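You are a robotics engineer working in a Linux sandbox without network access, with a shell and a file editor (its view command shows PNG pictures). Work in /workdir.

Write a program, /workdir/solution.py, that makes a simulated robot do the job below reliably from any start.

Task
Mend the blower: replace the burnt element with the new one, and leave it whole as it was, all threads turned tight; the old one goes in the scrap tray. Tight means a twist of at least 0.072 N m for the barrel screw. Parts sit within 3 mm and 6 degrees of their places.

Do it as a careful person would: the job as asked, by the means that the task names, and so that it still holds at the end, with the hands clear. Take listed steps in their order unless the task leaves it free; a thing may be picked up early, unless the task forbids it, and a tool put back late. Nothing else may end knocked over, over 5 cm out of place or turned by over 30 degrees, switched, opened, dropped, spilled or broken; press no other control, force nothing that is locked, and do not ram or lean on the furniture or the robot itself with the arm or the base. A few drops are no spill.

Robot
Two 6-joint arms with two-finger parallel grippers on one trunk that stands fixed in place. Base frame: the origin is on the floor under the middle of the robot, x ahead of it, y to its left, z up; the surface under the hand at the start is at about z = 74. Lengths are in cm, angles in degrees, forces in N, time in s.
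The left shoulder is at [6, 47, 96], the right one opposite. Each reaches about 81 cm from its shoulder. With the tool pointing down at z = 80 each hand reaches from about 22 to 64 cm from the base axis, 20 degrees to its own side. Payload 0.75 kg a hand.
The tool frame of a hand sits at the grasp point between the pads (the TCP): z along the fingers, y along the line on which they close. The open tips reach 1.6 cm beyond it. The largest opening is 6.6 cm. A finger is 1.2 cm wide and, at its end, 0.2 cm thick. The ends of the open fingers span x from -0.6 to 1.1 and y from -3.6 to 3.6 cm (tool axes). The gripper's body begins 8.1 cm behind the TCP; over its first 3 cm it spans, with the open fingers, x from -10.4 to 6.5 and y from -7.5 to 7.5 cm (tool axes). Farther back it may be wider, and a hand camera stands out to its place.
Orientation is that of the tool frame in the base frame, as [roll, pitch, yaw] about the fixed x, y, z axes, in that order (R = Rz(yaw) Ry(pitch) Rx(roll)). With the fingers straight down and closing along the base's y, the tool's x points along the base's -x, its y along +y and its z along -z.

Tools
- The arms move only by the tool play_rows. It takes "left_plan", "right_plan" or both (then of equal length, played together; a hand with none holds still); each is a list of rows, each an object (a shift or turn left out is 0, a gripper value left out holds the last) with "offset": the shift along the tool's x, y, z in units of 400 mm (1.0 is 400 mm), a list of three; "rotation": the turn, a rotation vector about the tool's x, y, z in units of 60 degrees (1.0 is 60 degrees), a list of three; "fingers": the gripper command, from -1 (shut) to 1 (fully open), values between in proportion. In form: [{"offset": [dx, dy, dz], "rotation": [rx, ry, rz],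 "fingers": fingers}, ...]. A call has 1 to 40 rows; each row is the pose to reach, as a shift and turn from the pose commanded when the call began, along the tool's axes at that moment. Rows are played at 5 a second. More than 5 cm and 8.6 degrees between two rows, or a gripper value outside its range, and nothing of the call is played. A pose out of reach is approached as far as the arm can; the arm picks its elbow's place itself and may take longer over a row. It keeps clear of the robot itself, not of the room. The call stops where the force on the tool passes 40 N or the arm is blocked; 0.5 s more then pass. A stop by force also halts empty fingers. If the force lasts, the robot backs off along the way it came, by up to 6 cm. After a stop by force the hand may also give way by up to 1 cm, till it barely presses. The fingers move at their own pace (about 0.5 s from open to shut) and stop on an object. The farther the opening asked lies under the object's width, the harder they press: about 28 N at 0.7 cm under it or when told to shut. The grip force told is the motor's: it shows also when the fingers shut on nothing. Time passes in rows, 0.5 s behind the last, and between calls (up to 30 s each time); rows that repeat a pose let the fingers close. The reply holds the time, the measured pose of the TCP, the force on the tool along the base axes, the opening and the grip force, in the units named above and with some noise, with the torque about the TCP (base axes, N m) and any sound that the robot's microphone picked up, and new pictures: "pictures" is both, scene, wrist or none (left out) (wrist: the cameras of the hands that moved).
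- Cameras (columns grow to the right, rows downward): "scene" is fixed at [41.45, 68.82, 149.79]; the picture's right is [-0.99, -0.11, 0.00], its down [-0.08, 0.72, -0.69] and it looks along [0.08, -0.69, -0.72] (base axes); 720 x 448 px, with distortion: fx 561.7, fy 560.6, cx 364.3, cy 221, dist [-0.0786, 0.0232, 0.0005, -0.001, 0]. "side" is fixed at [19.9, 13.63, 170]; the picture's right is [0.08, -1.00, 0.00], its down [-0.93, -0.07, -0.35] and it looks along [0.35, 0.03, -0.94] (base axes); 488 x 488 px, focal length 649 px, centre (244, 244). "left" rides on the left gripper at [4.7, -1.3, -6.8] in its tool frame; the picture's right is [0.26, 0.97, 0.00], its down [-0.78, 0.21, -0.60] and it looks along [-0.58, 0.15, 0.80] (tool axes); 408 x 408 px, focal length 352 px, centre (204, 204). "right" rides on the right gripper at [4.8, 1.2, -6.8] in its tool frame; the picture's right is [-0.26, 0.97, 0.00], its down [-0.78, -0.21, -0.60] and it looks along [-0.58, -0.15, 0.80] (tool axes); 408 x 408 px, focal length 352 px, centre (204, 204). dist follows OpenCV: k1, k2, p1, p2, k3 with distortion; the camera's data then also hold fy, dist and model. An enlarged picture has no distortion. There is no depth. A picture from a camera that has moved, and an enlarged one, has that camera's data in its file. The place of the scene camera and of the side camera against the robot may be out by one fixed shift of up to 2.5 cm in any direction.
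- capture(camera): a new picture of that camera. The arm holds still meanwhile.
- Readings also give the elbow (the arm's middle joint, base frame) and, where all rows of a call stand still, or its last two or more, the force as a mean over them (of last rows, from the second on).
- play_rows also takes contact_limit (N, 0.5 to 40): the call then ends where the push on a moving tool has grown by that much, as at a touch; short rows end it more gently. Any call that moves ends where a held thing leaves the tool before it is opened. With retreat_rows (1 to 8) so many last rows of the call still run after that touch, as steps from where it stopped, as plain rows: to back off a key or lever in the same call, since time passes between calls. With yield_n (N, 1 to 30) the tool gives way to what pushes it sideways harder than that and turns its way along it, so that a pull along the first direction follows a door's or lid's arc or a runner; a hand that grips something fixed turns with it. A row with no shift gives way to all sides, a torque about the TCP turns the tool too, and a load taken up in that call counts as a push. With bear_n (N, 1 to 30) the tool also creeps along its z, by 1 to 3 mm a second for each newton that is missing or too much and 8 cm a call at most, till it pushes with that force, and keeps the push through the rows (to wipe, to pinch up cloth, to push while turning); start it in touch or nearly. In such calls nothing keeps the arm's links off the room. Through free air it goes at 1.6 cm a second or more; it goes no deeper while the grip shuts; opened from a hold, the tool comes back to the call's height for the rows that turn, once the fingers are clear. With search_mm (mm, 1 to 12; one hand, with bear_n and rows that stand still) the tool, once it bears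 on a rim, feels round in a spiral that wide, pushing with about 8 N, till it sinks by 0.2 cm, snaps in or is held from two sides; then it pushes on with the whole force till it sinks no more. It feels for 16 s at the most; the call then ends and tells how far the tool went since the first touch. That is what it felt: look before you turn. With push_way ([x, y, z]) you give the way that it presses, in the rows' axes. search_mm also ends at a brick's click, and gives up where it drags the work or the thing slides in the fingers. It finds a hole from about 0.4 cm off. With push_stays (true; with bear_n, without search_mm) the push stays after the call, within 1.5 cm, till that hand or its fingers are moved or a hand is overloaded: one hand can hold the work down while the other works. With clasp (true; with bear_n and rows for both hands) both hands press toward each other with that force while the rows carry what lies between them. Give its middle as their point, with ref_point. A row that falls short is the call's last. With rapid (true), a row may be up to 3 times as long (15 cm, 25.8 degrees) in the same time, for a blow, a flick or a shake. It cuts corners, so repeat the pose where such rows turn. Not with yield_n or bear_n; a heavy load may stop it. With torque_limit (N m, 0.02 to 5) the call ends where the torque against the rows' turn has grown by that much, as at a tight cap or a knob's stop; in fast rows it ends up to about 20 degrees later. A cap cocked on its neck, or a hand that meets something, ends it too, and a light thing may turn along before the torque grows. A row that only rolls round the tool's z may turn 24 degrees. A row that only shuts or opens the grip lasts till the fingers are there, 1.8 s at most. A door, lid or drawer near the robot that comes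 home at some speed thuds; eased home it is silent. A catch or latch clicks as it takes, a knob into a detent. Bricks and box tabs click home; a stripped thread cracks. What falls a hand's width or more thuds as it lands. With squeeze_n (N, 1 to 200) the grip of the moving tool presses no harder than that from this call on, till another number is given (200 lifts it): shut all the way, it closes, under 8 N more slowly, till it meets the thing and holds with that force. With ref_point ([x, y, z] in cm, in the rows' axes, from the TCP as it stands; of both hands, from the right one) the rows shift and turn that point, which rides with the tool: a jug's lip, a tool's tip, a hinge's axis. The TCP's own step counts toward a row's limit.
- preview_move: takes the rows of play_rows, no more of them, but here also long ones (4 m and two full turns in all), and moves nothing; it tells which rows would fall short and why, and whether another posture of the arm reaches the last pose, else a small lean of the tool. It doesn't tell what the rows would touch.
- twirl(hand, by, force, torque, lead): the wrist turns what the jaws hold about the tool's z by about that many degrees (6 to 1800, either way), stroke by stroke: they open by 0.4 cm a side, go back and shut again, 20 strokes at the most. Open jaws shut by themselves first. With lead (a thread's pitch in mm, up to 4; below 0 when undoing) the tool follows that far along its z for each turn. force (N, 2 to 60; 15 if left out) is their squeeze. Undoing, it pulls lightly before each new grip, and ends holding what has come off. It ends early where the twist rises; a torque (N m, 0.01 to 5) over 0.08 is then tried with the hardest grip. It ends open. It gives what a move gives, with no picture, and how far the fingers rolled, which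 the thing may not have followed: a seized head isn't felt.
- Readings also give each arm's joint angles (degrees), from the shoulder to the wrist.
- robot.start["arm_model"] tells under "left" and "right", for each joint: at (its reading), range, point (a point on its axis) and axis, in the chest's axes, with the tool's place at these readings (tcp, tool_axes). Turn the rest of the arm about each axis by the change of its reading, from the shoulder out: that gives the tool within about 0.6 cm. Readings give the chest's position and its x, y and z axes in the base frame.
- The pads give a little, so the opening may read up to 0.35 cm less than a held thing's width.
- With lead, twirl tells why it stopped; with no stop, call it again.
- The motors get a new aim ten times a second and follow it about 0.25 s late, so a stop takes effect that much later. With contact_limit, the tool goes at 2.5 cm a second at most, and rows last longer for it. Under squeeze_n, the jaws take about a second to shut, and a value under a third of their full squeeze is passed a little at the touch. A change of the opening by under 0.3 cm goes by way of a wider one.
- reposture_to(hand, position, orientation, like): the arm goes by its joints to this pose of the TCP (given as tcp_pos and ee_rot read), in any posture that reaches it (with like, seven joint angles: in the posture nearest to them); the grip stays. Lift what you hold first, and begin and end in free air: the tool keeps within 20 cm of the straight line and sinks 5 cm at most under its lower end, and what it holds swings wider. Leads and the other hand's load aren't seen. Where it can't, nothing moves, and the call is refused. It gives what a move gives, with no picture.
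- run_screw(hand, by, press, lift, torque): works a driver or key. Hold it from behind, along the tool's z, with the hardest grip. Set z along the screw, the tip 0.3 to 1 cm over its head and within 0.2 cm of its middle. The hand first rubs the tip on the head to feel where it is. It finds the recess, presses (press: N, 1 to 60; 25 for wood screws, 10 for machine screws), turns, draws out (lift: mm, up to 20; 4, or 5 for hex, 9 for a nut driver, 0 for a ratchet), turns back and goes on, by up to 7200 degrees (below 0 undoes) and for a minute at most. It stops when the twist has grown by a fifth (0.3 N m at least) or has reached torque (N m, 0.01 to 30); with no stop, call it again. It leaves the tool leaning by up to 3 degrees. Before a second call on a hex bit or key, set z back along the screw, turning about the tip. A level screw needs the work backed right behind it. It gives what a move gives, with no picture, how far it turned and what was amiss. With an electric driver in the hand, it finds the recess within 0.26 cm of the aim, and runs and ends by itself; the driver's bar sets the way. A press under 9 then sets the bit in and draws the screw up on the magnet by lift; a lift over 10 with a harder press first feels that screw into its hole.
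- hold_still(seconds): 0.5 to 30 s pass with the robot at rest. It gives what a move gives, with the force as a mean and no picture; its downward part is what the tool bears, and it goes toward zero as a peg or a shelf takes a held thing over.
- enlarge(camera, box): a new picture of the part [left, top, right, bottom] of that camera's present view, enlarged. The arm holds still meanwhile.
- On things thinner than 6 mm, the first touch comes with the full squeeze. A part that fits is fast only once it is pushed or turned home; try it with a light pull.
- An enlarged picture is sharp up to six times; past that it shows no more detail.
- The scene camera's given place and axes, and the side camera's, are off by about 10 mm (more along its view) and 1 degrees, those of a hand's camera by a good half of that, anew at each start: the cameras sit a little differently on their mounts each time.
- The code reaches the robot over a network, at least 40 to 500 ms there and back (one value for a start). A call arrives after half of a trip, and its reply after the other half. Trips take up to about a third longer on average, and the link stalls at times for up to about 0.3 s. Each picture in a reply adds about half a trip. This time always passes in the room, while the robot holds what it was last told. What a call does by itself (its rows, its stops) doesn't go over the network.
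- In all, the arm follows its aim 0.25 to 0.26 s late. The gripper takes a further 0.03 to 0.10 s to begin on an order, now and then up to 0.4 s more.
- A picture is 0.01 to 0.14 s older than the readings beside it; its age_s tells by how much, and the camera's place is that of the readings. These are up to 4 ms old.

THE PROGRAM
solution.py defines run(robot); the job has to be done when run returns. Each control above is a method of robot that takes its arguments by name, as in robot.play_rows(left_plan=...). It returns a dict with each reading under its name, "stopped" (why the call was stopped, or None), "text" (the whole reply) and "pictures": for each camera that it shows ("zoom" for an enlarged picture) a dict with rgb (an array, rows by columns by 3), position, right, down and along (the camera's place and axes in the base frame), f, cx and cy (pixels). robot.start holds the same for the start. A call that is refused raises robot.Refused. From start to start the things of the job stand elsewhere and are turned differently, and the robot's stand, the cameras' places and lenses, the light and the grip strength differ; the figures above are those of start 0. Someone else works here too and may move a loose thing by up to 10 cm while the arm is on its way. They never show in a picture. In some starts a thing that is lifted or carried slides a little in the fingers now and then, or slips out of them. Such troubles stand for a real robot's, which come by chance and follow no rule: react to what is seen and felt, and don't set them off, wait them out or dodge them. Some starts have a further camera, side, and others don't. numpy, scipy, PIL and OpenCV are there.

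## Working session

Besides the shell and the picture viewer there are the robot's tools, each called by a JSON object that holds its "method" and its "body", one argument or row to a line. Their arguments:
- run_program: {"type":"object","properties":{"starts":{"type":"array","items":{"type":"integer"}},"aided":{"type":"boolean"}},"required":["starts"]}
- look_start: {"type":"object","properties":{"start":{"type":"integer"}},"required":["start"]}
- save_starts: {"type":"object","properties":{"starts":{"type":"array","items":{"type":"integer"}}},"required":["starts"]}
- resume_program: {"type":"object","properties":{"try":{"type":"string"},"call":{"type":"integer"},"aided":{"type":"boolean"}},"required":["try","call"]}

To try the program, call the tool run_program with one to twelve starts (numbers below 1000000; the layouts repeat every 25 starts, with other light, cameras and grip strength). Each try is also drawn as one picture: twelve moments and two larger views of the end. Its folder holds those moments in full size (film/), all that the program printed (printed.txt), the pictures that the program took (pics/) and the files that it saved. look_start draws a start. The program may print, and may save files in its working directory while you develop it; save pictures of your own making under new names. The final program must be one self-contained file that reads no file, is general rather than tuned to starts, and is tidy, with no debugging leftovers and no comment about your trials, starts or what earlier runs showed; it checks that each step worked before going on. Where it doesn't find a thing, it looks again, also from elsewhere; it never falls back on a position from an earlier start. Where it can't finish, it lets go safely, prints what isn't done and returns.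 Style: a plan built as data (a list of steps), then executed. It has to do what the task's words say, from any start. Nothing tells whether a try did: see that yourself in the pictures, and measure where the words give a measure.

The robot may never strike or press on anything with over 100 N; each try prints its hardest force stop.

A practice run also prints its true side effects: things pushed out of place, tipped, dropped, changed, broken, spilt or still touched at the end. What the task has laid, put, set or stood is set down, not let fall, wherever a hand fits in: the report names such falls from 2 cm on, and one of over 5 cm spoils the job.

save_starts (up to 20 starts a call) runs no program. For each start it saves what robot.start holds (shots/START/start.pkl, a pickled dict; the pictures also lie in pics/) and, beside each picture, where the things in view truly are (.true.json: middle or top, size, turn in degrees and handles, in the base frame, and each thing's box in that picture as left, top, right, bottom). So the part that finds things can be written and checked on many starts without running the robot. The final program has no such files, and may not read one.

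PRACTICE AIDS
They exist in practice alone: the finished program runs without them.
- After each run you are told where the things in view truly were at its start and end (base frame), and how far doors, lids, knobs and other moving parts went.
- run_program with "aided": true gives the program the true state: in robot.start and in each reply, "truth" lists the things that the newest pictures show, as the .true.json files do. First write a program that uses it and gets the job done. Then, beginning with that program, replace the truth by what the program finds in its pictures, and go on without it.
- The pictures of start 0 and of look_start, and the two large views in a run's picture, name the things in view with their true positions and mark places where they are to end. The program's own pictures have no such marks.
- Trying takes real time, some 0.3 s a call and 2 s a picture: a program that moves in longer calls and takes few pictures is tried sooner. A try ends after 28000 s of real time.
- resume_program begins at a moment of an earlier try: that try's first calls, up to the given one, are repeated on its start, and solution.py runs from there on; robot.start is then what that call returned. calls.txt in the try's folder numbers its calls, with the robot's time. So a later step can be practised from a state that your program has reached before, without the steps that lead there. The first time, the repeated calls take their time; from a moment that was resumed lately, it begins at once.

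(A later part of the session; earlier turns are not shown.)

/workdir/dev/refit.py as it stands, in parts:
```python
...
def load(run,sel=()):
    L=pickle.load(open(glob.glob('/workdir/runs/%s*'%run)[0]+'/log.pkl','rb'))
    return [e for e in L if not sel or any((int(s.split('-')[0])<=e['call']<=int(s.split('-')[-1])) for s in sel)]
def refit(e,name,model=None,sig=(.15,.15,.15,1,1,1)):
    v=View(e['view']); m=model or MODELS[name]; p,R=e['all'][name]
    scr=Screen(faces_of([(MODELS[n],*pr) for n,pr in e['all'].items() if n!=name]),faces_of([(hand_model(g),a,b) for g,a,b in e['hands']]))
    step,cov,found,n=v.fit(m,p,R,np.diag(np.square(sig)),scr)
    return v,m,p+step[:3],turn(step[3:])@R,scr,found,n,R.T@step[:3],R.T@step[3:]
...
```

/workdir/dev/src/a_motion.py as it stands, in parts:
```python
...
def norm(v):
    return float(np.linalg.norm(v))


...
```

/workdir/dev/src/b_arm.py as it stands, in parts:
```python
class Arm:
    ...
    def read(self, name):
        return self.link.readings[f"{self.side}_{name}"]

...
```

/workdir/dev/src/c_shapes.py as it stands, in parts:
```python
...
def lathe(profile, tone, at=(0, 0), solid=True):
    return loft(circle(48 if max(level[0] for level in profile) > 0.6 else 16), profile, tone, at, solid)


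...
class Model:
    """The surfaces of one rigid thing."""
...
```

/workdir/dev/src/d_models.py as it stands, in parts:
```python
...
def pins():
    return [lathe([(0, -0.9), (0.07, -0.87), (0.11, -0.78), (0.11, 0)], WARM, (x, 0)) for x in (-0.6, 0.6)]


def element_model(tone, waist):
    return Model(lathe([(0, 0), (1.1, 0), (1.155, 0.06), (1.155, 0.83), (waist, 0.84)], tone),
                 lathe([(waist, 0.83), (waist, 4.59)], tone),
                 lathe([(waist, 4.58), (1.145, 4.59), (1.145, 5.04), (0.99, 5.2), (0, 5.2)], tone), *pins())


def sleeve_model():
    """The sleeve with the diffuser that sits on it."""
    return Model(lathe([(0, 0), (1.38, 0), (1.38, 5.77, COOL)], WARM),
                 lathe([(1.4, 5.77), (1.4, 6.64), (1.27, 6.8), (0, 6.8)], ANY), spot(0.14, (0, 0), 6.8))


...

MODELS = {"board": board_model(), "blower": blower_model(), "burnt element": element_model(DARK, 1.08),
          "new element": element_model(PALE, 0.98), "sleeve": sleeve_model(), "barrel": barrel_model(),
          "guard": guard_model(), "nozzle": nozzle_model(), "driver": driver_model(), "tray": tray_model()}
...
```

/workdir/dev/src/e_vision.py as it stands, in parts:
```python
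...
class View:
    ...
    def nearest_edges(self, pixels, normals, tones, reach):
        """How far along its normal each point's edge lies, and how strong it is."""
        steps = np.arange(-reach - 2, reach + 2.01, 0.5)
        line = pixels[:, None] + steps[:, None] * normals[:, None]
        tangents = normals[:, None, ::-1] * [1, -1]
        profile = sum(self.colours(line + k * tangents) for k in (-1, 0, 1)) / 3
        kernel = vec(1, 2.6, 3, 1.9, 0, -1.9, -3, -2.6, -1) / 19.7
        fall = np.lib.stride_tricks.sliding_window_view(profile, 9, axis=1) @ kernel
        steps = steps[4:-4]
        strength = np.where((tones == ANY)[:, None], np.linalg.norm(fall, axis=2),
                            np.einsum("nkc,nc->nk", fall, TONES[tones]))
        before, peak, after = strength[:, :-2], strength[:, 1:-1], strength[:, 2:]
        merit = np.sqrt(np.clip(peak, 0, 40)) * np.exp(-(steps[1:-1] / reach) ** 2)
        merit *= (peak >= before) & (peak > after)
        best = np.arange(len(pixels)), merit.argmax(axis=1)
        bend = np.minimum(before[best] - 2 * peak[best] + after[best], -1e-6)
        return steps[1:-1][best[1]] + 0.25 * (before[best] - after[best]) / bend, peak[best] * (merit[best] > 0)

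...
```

View /workdir/pics/a.png

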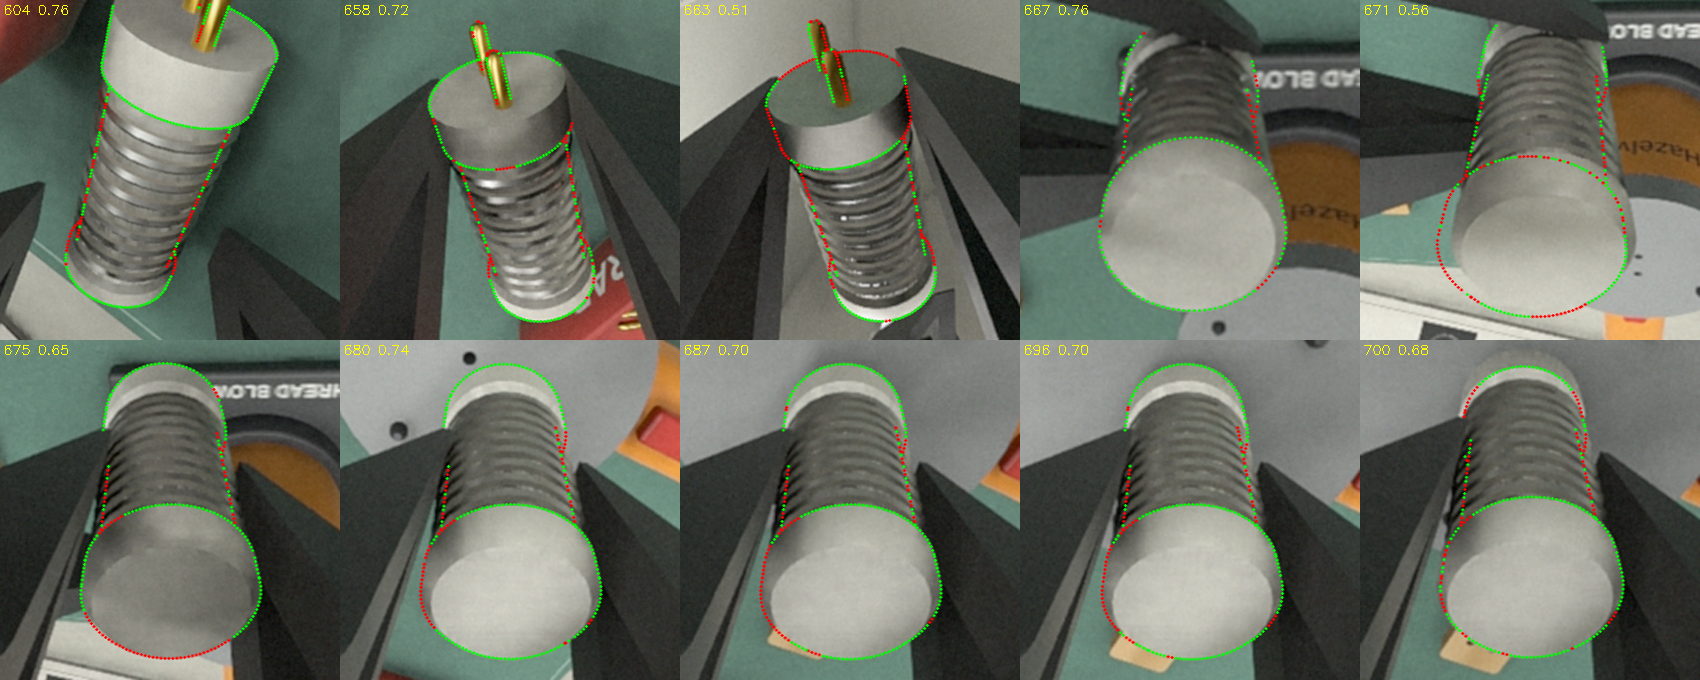

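```bash
cd /workdir; python3 - <<'E'
f='dev/src/e_vision.py'; s=open(f).read()
s=s.replace('''                            np.einsum("nkc,nc->nk", fall, TONES[tones]))
''','''                            np.einsum("nkc,nc->nk", fall, TONES[tones]))
        strength = np.where((tones == PALE)[:, None], np.maximum(strength, -0.5 * strength), strength)
''')
open(f,'w').write(s)
E
cat > /tmp/t.py <<'E'
exec(open('/workdir/dev/refit.py').read().split("if __name__")[0])
def em(waist,wt,mark):
    return Model(lathe([(0, 0), (1.1, 0), (1.155, 0.06), (1.155, 0.83, mark), (waist, 0.84)], PALE),
                 lathe([(waist, 0.83), (waist, 4.59)], wt),
                 lathe([(waist, 4.58), (1.145, 4.59), (1.145, 5.04), (0.99, 5.2), (0, 5.2)], PALE), *pins())
E_=[e for e in load('063',['584-702']) if 'new element' in [i[0] for i in e['items']]]
print('     ',' '.join('%3d'%e['call'] for e in E_))
for v in ((.98,PALE,NONE),(1.07,PALE,NONE),(1.07,PALE,PALE),(1.07,NONE,PALE),(1.1,PALE,PALE)):
    m=em(*v); r=[refit(e,'new element',m,sig=(.2,.2,.2,2,2,2)) for e in E_]
    print(v); print('     ',' '.join('%3.0f'%(100*x[5]) for x in r)); print('     ',' '.join('%3.0f'%(100*norm(x[7])) for x in r))
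E
python3 /tmp/t.py
```

```text
      584 585 587 588 591 593 604 612 615 623 634 635 637 638 642 644 648 658 663 665 667 668 671 672 675 680 681 684 685 687 688 696 697 700 701
(0.98, 1, 7)
       82  80  85  79  76  83  82  85  83  80  93  87  87  79  81  82  81  80  72  92  77  72  64  73  88  88  85  85  85  83  82  84  86  78  76
        0   1   0   1  20   0   1   1   0   0   2   3   4   9   3   2   0   2   2  18  30   4  21   4   0   0   0   0   0   0   0   0   0   2   2
(1.07, 1, 7)
       72  76  73  74  61  74  78  84  82  79  64  66  70  62  64  82  77  81  77  92  84  73  74  71  87  83  81  79  78  79  80  82  82  73  76
        1   1   0   0  24   0   0   0   0   0   3   4  14  21   3   1   0   2   2  17  19   4   7   3   0   0   0   0   0   0   0   0   0   5   3
(1.07, 1, 1)
       72  76  73  74  61  74  78  84  82  79  69  56  72  66  64  82  77  81  77  86  77  73  77  71  88  83  83  82  83  81  81  85  83  80  80
        1   1   0   0  24   0   0   0   0   0   4  12  13  21   3   1   0   2   2   5   5   4   6   3   1   1   1   0   1   1   1   0   1  39  40
(1.07, 7, 1)
       93  91  98  92  93  97  94  96  91  91  99  96  98  84  93  92  89  85  77  98  89  76  62  77  95  92  90  90  90  89  89  92  92  86  87
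        1   1   0   1  22   0   0   0   0   0   3   7   6  18   3   1   0   2   2   9   4   4  21   4   1   1   0   0   1   0   0   0   1  39  40
(1.1, 1, 1)
       79  86  75  81  62  81  86  87  88  82  60  72  57  65  64  92  85  80  78  84  89  78  79  78  91  89  88  88  88  87  77  88  90  85  85
        1   1   0   1  23   0   0   0   0   0   7   6  45  19   2   1   1   1   1   6   6   6   7   6   1   1   1   0   1   1   3   0   1  39  40
```

```bash
cd /workdir; python3 - <<'E'
f='dev/src/d_models.py'; s=open(f).read()
a=s.index("def element_model"); b=s.index("def sleeve_model")
s=s[:a]+'''def element_model(tone, coil_tone, step_tone):
    return Model(lathe([(0, 0), (1.1, 0), (1.155, 0.06), (1.155, 0.83, step_tone), (1.08, 0.84)], tone),
                 lathe([(1.08, 0.83), (1.08, 4.59)], coil_tone),
                 lathe([(1.08, 4.58), (1.145, 4.59), (1.145, 5.04), (0.99, 5.2), (0, 5.2)], tone), *pins())


'''+s[b:]
s=s.replace("element_model(DARK, 1.08)","element_model(DARK, DARK, NONE)").replace("element_model(PALE, 0.98)","element_model(PALE, NONE, PALE)")
open(f,'w').write(s)
E
python3 dev/refit.py 063 "new element" 5 340 591 635 637 638 663 665 667 671 680 700; cat dev/t_find.py
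```

```text
591 0.84 55 [-0.15 -0.03  0.23] [ 0.36 -2.78 -0.02]
635 0.89 226 [-0.04 -0.01  0.  ] [-0.2  0.6 -0.9]
637 0.87 99 [-0.05 -0.02 -0.03] [ 0.2  -0.83 -0.49]
638 0.96 211 [-0.02 -0.01 -0.  ] [-0.03  0.18 -0.35]
663 0.76 219 [-0.01  0.    0.01] [ 0.05  0.06 -0.19]
665 0.98 127 [-0.01 -0.06  0.06] [-0.35  0.27  0.05]
667 0.88 151 [-0.   -0.04  0.02] [-0.33  0.07  0.  ]
671 0.62 193 [ 0.01 -0.09  0.17] [-1.35  1.71 -0.01]
680 0.93 228 [-0.  0. -0.] [ 0.02  0.04 -0.07]
700 0.86 228 [ 0.19 -0.32  0.13] [-2.87 -1.39 -0.06]
exec(open('/workdir/dev/pm.py').read())
D=pickle.load(open('runs/006_start0/views.pkl','rb')); P0,Z0=pickle.load(open('dev/outer2.pkl','rb'))
for m in MODELS: t=time.time(); print(m,len(MODELS[m].quads),len(MODELS[m].cloud),round(time.time()-t,2))
t=time.time();print(len(hand_model(6.6).cloud),time.time()-t)
g=np.arange(-20,20,.6); G=np.array([(x,y,0) for x in g for y in g])
for k in (10,14,20,24,30):
    v=View(D[k][1]); p,R=Z0[k]
    for name,c,rest,step in (('new element',vec(0,-15,-8.4),lambda a:frame(heading(a),Z),15),('driver',vec(0,-15,-8),lambda a:frame(heading(a),Z),10),('tray',vec(0,-15,-9.5),lambda a:turn(Z*a),10),('blower',O,lambda a:turn(Z*a),10)):
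        t=time.time(); yaws=np.arange(0,360,step)
        S=np.array([v.scan(MODELS[name],p+(G+c)@R.T,R@rest(a),NOSCREEN) for a in yaws])
        i,j=np.unravel_index(S.argmax(),S.shape); far=np.linalg.norm(G-G[j],axis=1)>6.5
        print(k,name,(G[j]+c)[:2],yaws[i],'%.2f next %.2f  %.1fs'%(S.max(),S[:,far].max(),time.time()-t))
```

View /workdir/pics/a.png

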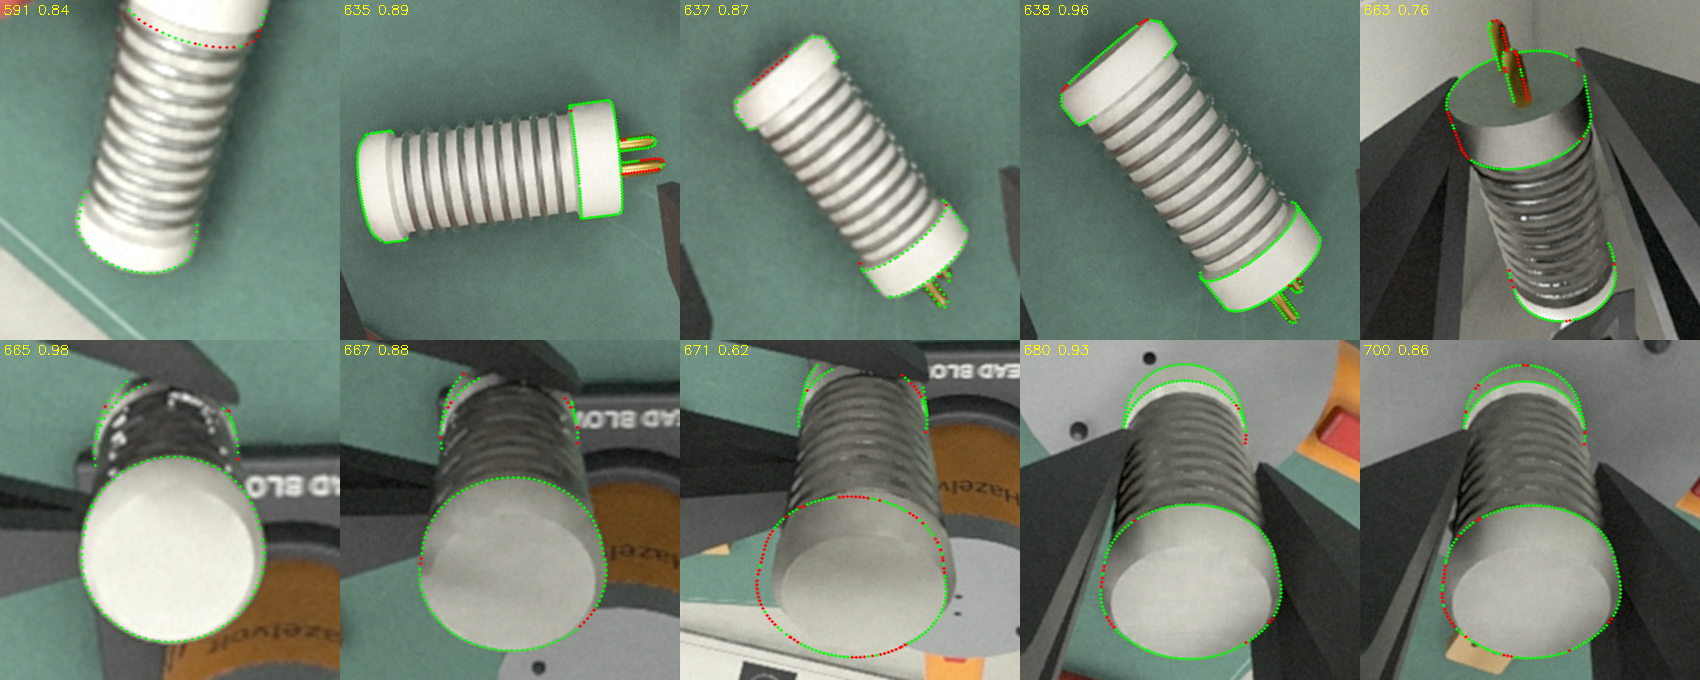

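```bash
cd /workdir; ls dev dev/src; wc -l dev/src/*; cat dev/src/a_motion.py dev/src/b_arm.py
```

```text
dev:
S.py
__pycache__
cfg.json
dbg.py
drive.py
drv1.pkl
drv2.pkl
drv3.pkl
exp.py
exp_fingers.py
fake.py
fing.pkl
fit1.py
fric.py
inner0.pkl
inner1.pkl
kin0.py
lib0.py
m1.py
mont.py
outer0.pkl
outer1.pkl
outer2.pkl
play.py
pm.py
q1.py
rect.py
refit.py
sfm.py
show.py
src
t2.py
t_drv.py
t_drv2.py
t_drv3.py
t_el.py
t_find.py
t_fing.py
t_hand.py
t_inner.py
t_inner2.py
t_outer.py
t_outer2.py
tune.py

dev/src:
a_motion.py
b_arm.py
c_shapes.py
d_models.py
e_vision.py
f_world.py
g_room.py
h_look.py
i_hands.py
j_job.py
  199 dev/src/a_motion.py
  204 dev/src/b_arm.py
  118 dev/src/c_shapes.py
  114 dev/src/d_models.py
  174 dev/src/e_vision.py
  222 dev/src/f_world.py
   67 dev/src/g_room.py
  183 dev/src/h_look.py
  298 dev/src/i_hands.py
  220 dev/src/j_job.py
 1799 total
"""Mends the hand blower: strips it, swaps the burnt element and builds it up again.

Lengths are in cm and angles in degrees. Poses are (position, rotation matrix) in the base frame.
"""
import collections
import functools
import itertools

import cv2
import numpy as np
from scipy.spatial import cKDTree
from scipy.spatial.transform import Rotation

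UPRIGHT = X, Y, Z = np.eye(3)
ORIGIN = np.zeros(3)


class Trouble(Exception):
    """A step did not work."""


# ---------------------------------------------------------------- geometry

def vec(*values):
    return np.array(values, float)


def norm(v):
    return float(np.linalg.norm(v))


def unit(v):
    v = np.asarray(v, float)
    return v / np.maximum(np.linalg.norm(v, axis=-1, keepdims=True), 1e-9)


def turn(rotvec):
    """The matrix of a rotation vector."""
    return cv2.Rodrigues(np.radians(np.asarray(rotvec, float)))[0]


def rotvec(R):
    return Rotation.from_matrix(R).as_rotvec(degrees=True)


def orthonormal(R):
    u, _, v = np.linalg.svd(np.asarray(R, float))
    return u @ v


def frame(z, x):
    """Axes with this z, and an x as near to the given one as can be."""
    z = unit(z)
    x = unit(x - z * np.dot(x, z))
    return np.array([x, np.cross(z, x), z]).T


def swing(a, b):
    """The smallest rotation that takes direction a to direction b."""
    a, b = unit(a), unit(b)
    axis = np.cross(a, b)
    return turn(unit(axis) * np.degrees(np.arctan2(norm(axis), a @ b)))


def angle_between(a, b):
    return float(np.degrees(np.arccos(np.clip(unit(a) @ unit(b), -1, 1))))


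def along(line, way):
    """That direction of a line which is nearer to the given way."""
    return line if line @ way >= 0 else -line


def heading(angle):
    return vec(np.cos(np.radians(angle)), np.sin(np.radians(angle)), 0)


def bearing(v):
    return float(np.degrees(np.arctan2(v[1], v[0])))


def wrap(angle, period=360):
    return (angle + period / 2) % period - period / 2


def downward(camera_side):
    """Fingers straight down, with the hand camera toward this bearing."""
    return frame(-Z, heading(camera_side))


# ---------------------------------------------------------------- arms

# What is learnt of an arm: its joints' zero offsets, their flex under weight,
# the place of the camera on the hand, and a local shift and turn of the hand.
OFFSETS, FLEX, MOUNT, LOCAL = (slice(k, k + 6) for k in (0, 6, 12, 18))
ARM_ERRORS = 24


class Link:
    """Passes calls on to the robot and keeps the newest readings."""

    def __init__(self, robot):
        self.robot = robot
        self.readings = robot.start

    def call(self, name, **arguments):
        reply = getattr(self.robot, name)(**arguments)
        if "left_tcp_pos" in reply:
            self.readings = reply
        return reply


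class Chain:
    """Kinematics of the six joints of an arm."""

    JOINTS = [0, 1, 3, 4, 5, 6]

    def __init__(self, start, side):
        model = start["arm_model"][side]
        chest = np.array(start["chest position"], float).round(0)
        self.home = np.array(model["at"])[self.JOINTS]
        self.limits = np.array(model["range"])[self.JOINTS]
        self.points = np.array(model["point"])[self.JOINTS] + chest
        self.axes = unit(np.array(model["axis"])[self.JOINTS])
        self.tcp = np.array(model["tcp"]) + chest
        self.tool_axes = orthonormal(np.array(model["tool_axes"]).T)
        self.shoulder, elbow, wrist = self.points[[1, 2, 4]]
        self.wrist = self.tool_axes.T @ (wrist - self.tcp)
        self.lengths = norm(elbow - self.shoulder), norm(wrist - elbow)
        self.zeros = np.zeros(6)
        self.zeros[:3] = self.home[:3] - vec(self.axes[0, 2] * bearing(wrist - self.shoulder),
                                             0, angle_between(elbow - self.shoulder, wrist - elbow))
        self.zeros[1] -= np.degrees(np.arctan2((elbow - self.shoulder) @ heading(bearing(wrist - self.shoulder)),
                                               (elbow - self.shoulder)[2]))

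    def links(self, q):
        """The tool's pose, and a point on and the direction of each joint's axis."""
        R, t, points, axes = np.eye(3), np.zeros(3), [], []
        for point, axis, angle in zip(self.points, self.axes, q - self.home):
            points.append(R @ point + t)
            axes.append(R @ axis)
            step = turn(axis * angle)
            t = t + R @ (point - step @ point)
            R = R @ step
        return R @ self.tcp + t, R @ self.tool_axes, np.array(points), np.array(axes)

    def forward(self, q):
        return self.links(q)[:2]

    def jacobian(self, q):
        p, _, points, axes = self.links(q)
        return np.vstack([np.radians(np.cross(axes, p - points).T), axes.T])

    def solve(self, p, R, near=None):
        """Joint angles for a pose, elbow up; None if it is out of reach.

        Of the two wrist postures it takes the one nearer to the given angles, else the unflipped.
        """
        wrist = p + R @ self.wrist - self.shoulder
        reach = norm(wrist)
        upper, fore = self.lengths
        if not 20 < reach < upper + fore - 0.02:
            return None
        bend = np.degrees(np.arccos((reach ** 2 - upper ** 2 - fore ** 2) / (2 * upper * fore)))
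        lift = np.degrees(np.arctan2(wrist[2], np.hypot(*wrist[:2]))
                          + np.arcsin(fore * np.sin(np.radians(bend)) / reach))
        q = vec(self.axes[0, 2] * bearing(wrist), 90 - lift, bend, 0, 0, 0) + self.zeros
        _, plain, _, axes = self.links(q)
        basis = frame(axes[3], np.cross(axes[4], axes[3]))
        M = basis.T @ R @ plain.T @ basis
        first, pitch = np.degrees([np.arctan2(M[1, 2], M[0, 2]), np.arccos(np.clip(M[2, 2], -1, 1))])
        last = np.degrees(np.arctan2(M[2, 1], -M[2, 0])) * np.sign(axes[5] @ axes[3])
        postures = [vec(first, pitch, last), vec(wrap(first + 180), -pitch, wrap(last + 180))]
        if near is None:
            q[3:] = min(postures, key=lambda w: abs(w[0]))
        else:
            postures = [near[3:] + wrap(w - near[3:]) for w in postures]
            q[3:] = min(postures, key=lambda w: norm(w - near[3:]))
        return self.polish(p, R, q)

    def polish(self, p, R, q, damping=1e-5):
        for _ in range(2):
            at, axes = self.forward(q)
            J = self.jacobian(q)
            q = q + np.linalg.solve(J.T @ J + damping * np.eye(6),
                                    J.T @ np.r_[p - at, rotvec(R @ axes.T)])
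        return q

    def allows(self, q, margin=3):
        return q is not None and bool(np.all(q > self.limits[:, 0] + margin)
                                      and np.all(q < self.limits[:, 1] - margin))

    def gravity(self, q):
        """The weight that each joint bears, as a lever arm of the hand's weight."""
        p, R, points, axes = self.links(q)
        masses = [(1, 1.2, (points[1] + points[2]) / 2), (2, 1.0, (points[2] + points[4]) / 2),
                  (5, 1.0, p + R @ vec(-1.5, 0, -12))]
        return np.array([sum(mass * axes[j] @ np.cross(at - points[j], -Z)
                             for last, mass, at in masses if j <= last) for j in range(6)])


class Arm:
    """One arm, moved in true poses: its readings are corrected by what its camera has seen.

    The joints trail their command by the sag under gravity and by a band of friction.
    The arm tracks that lead and adds it to what it commands.
    """

    SAG = vec(0, -0.013, -0.0104, -0.01, -0.012, 0)
    FRICTION = vec(0.15, 0.27, 0.3, 0.18, 0.24, 0.18)
    FRICTION_UNDER_LOAD = vec(0, 0.0056, 0.0035, 0, 0.005, 0)
    OPENING = 6.6

    def __init__(self, link, side):
        self.link, self.side = link, side
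        self.chain = Chain(link.robot.start, side)
        self.play_state = np.zeros(6)
        self.errors = np.zeros(ARM_ERRORS)

    def read(self, name):
        return self.link.readings[f"{self.side}_{name}"]

    @property
    def gap(self):
        return self.read("finger_gap")

    @property
    def q(self):
        """The joint angles as read, refined with the pose as read."""
        coarse = np.array(self.read("joint angles"))[Chain.JOINTS]
        p, R = self.chain.forward(coarse)
        axes = Rotation.from_euler("xyz", self.read("ee_rot"), degrees=True).as_matrix()
        weight = vec(5, 5, 5, 1, 1, 1)
        J = self.chain.jacobian(coarse) * weight[:, None]
        miss = np.r_[self.read("tcp_pos") - p, rotvec(axes @ R.T)] * weight
        return coarse + np.linalg.solve(J.T @ J + np.eye(6), J.T @ miss)

    def pose_at(self, q, errors=None):
        errors = self.errors if errors is None else errors
        p, R = self.chain.forward(q + errors[OFFSETS] + errors[FLEX] * self.chain.gravity(q))
        return p + errors[LOCAL][:3], turn(errors[LOCAL][3:]) @ R

    def pose(self):
        return self.pose_at(self.q)

    def point(self, in_tool):
        p, R = self.pose()
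        return p + R @ in_tool

    def joints_for(self, p, R, near=None):
        """The readings at which the tool truly has this pose; None if it cannot."""
        errors = self.errors
        q = self.chain.solve(p - errors[LOCAL][:3], turn(-errors[LOCAL][3:]) @ R, near)
        if q is None:
            return None
        q = q - errors[OFFSETS] - errors[FLEX] * self.chain.gravity(q)
        return q if self.chain.allows(q) and q[2] > 14 else None

    def reach(self, p, R, near=None):
        q = self.joints_for(p, R, near)
        if q is None:
            raise Trouble(f"the {self.side} arm cannot reach {np.round(p, 1)}")
        return q

    def lean(self, p, R, about):
        """The least turn about p that brings a pose within reach; this point of the tool is at p."""
        lever, back = R @ (self.chain.wrist - about), self.chain.shoulder - p
        most = sum(self.chain.lengths) * np.cos(np.radians(19 + self.errors[OFFSETS][2]) / 2) - 0.12
        cosine = (back @ back + lever @ lever - most ** 2) / (2 * norm(back) * norm(lever))
        spare = np.degrees(np.arccos(np.clip(cosine, -1, 1))) - angle_between(lever, back)
        return unit(np.cross(lever, back)) * max(-spare, 0)

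    def leaned(self, p, R, about):
        return turn(self.lean(p, R, about)) @ R

    def lead(self, q):
        """The middle and the half width of the band in which the command may lie at rest."""
        weight = self.chain.gravity(q)
        return self.SAG * weight, self.FRICTION + self.FRICTION_UNDER_LOAD * np.abs(weight)

    def command(self, q, play_state):
        sag, band = self.lead(q)
        return q + sag + band * play_state

    def play(self, path, free=True, boost=1.0, hold=0, fingers=None, **options):
        """Plays one call along these joint angles. Not free: the tool may lean on something."""
        start = self.q
        origin, axes = last = self.chain.forward(self.command(start, self.play_state))
        state = np.clip(self.play_state, -1.3, 1.3) if free else self.play_state
        anchor, rows = start, []
        for q in path:
            moves = np.abs(q - anchor) > 0.03
            way = np.sign(q - anchor)
            state = np.where(moves & (state * way < 1), state + boost * (way - state), state)
            anchor = np.where(moves, q, anchor)
            p, R = self.chain.forward(self.command(q, state))
            spin = rotvec(last[1].T @ R)
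            parts = int(np.ceil(max(norm(p - last[0]) / 4.8, norm(spin) / 8.3, 1e-6)))
            for share in np.arange(1, parts + 1) / parts:
                rows.append({"offset": (axes.T @ (last[0] + (p - last[0]) * share - origin) / 40).tolist(),
                             "rotation": (rotvec(axes.T @ last[1] @ turn(spin * share)) / 60).tolist()})
            last = p, R
        rows += [dict(rows[-1]) for _ in range(hold)]
        if fingers is not None:
            for row in rows:
                row["fingers"] = 2 * fingers / self.OPENING - 1
        reply = self.link.call("play_rows", **{f"{self.side}_plan": rows}, **options)
        end = self.q
        sag, band = self.lead(end)
        if reply["stopped"]:
            self.play_state = np.clip(-sag / band, -1.2, 1.2)
            return reply
        self.play_state = state + (path[-1] - end) / band
        if free:
            driven = (np.abs(end - start) > 0.15) & (np.abs(state) > 0.5) | (np.ptp(path, axis=0) > 1)
            self.play_state = np.where(driven, 0.7 * np.sign(state) + 0.3 * self.play_state, self.play_state)
            self.play_state = np.clip(self.play_state, -1.5, 1.5)
        return reply

    def follow(self, path, **options):
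        """Plays a path of any length, and fails where the arm is stopped unasked."""
        calls = int(np.ceil(len(path) / 22))
        for part in np.array_split(np.array(path), calls):
            reply = self.play(list(part), **options)
            if reply["stopped"]:
                if "contact_limit" not in options and "torque_limit" not in options:
                    raise Trouble(f"the {self.side} arm was stopped: {reply['stopped']}")
                break
        return reply

    def line(self, p, R, about, step):
        """A joint path on which a point of the tool goes straight to p."""
        q = self.q
        p0, R0 = self.pose_at(q)
        p0 = p0 + R0 @ about
        spin = rotvec(R @ R0.T)
        count = int(np.ceil(max(norm(p - p0) / step, norm(spin) / 6.5, 1e-6)))
        path = []
        for share in np.arange(1, count + 1) / count:
            at = p0 + (p - p0) * share
            axes = self.leaned(at, turn(spin * share) @ R0, about)
            q = self.reach(at - axes @ about, axes, q)
            path.append(q)
        return path

    def move(self, p, R, about=ORIGIN, step=3.0, **options):
        return self.follow(self.line(p, R, about, step), **options)

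    def shift(self, by, about=ORIGIN, **options):
        return self.move(self.point(about) + by, self.pose()[1], about, **options)

    def sweep(self, target, **options):
        """Goes to these joint angles, all joints together."""
        q = self.q
        probes = [self.chain.forward(q + (target - q) * share) for share in np.linspace(0, 1, 13)]
        pace = max(max(norm(a[0] - b[0]) / 3.4, norm(rotvec(a[1].T @ b[1])) / 6.5)
                   for a, b in zip(probes, probes[1:]))
        count = int(np.ceil(12 * pace + 1e-6))
        return self.follow([q + (target - q) * k / count for k in range(1, count + 1)], **options)

    def nudge(self, p, R, about=ORIGIN, free=True, **options):
        """One small step that puts a point of the tool at p, with as few joints as it takes."""
        q = self.q
        at, axes = self.pose_at(q)
        R, lever = self.leaned(p, R, about), axes @ about
        J = self.chain.jacobian(q)
        J[:3] += np.radians(np.cross(J[3:].T, lever).T)
        weight = vec(1, 1, 0.5, 0.06, 0.06, 0.06)
        miss = np.r_[p - at - lever, rotvec(R @ axes.T)] * weight
        J = J * weight[:, None]
        used = np.ones(6, bool)
        while True:
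            step = np.zeros(6)
            step[used] = np.linalg.solve(J[:, used].T @ J[:, used] + 4e-4 * np.eye(used.sum()), J[:, used].T @ miss)
            slight = np.where(used, np.abs(step) * np.maximum(np.linalg.norm(J, axis=0), 0.2), np.inf)
            if slight.min() > 0.045 or used.sum() == 1:
                break
            used[slight.argmin()] = False
        return self.play([q + step], free=free, boost=0.8, **options)

    def settle(self, p, R, about=ORIGIN, within=0.08, tries=8):
        """Brings a point of the tool to p, within this distance sideways."""
        R = self.leaned(p, R, about)
        for _ in range(tries):
            at, axes = self.pose()
            miss = p - at - axes @ about
            if norm(miss[:2]) < within and abs(miss[2]) < 0.12 + within and norm(rotvec(R @ axes.T)) < 1.2:
                break
            self.nudge(p, R, about)

    def go(self, p, R, about=ORIGIN, within=0.15, step=3.0):
        self.move(p, R, about, step)
        self.settle(p, R, about, within)

    def roll(self, by, step=22, hold=0, **options):
        """Turns the last joint alone; positive is clockwise, seen from behind the hand."""
        count = int(np.ceil(abs(by) / step))
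        rows = [{"rotation": [0, 0, by * min(k / count, 1) / 60]} for k in range(1, count + hold + 1)]
        return self.link.call("play_rows", **{f"{self.side}_plan": rows}, **options)

    def set_fingers(self, opening, rows=2, **options):
        row = {"fingers": 2 * opening / self.OPENING - 1}
        return self.link.call("play_rows", **{f"{self.side}_plan": [row] * rows}, **options)
```

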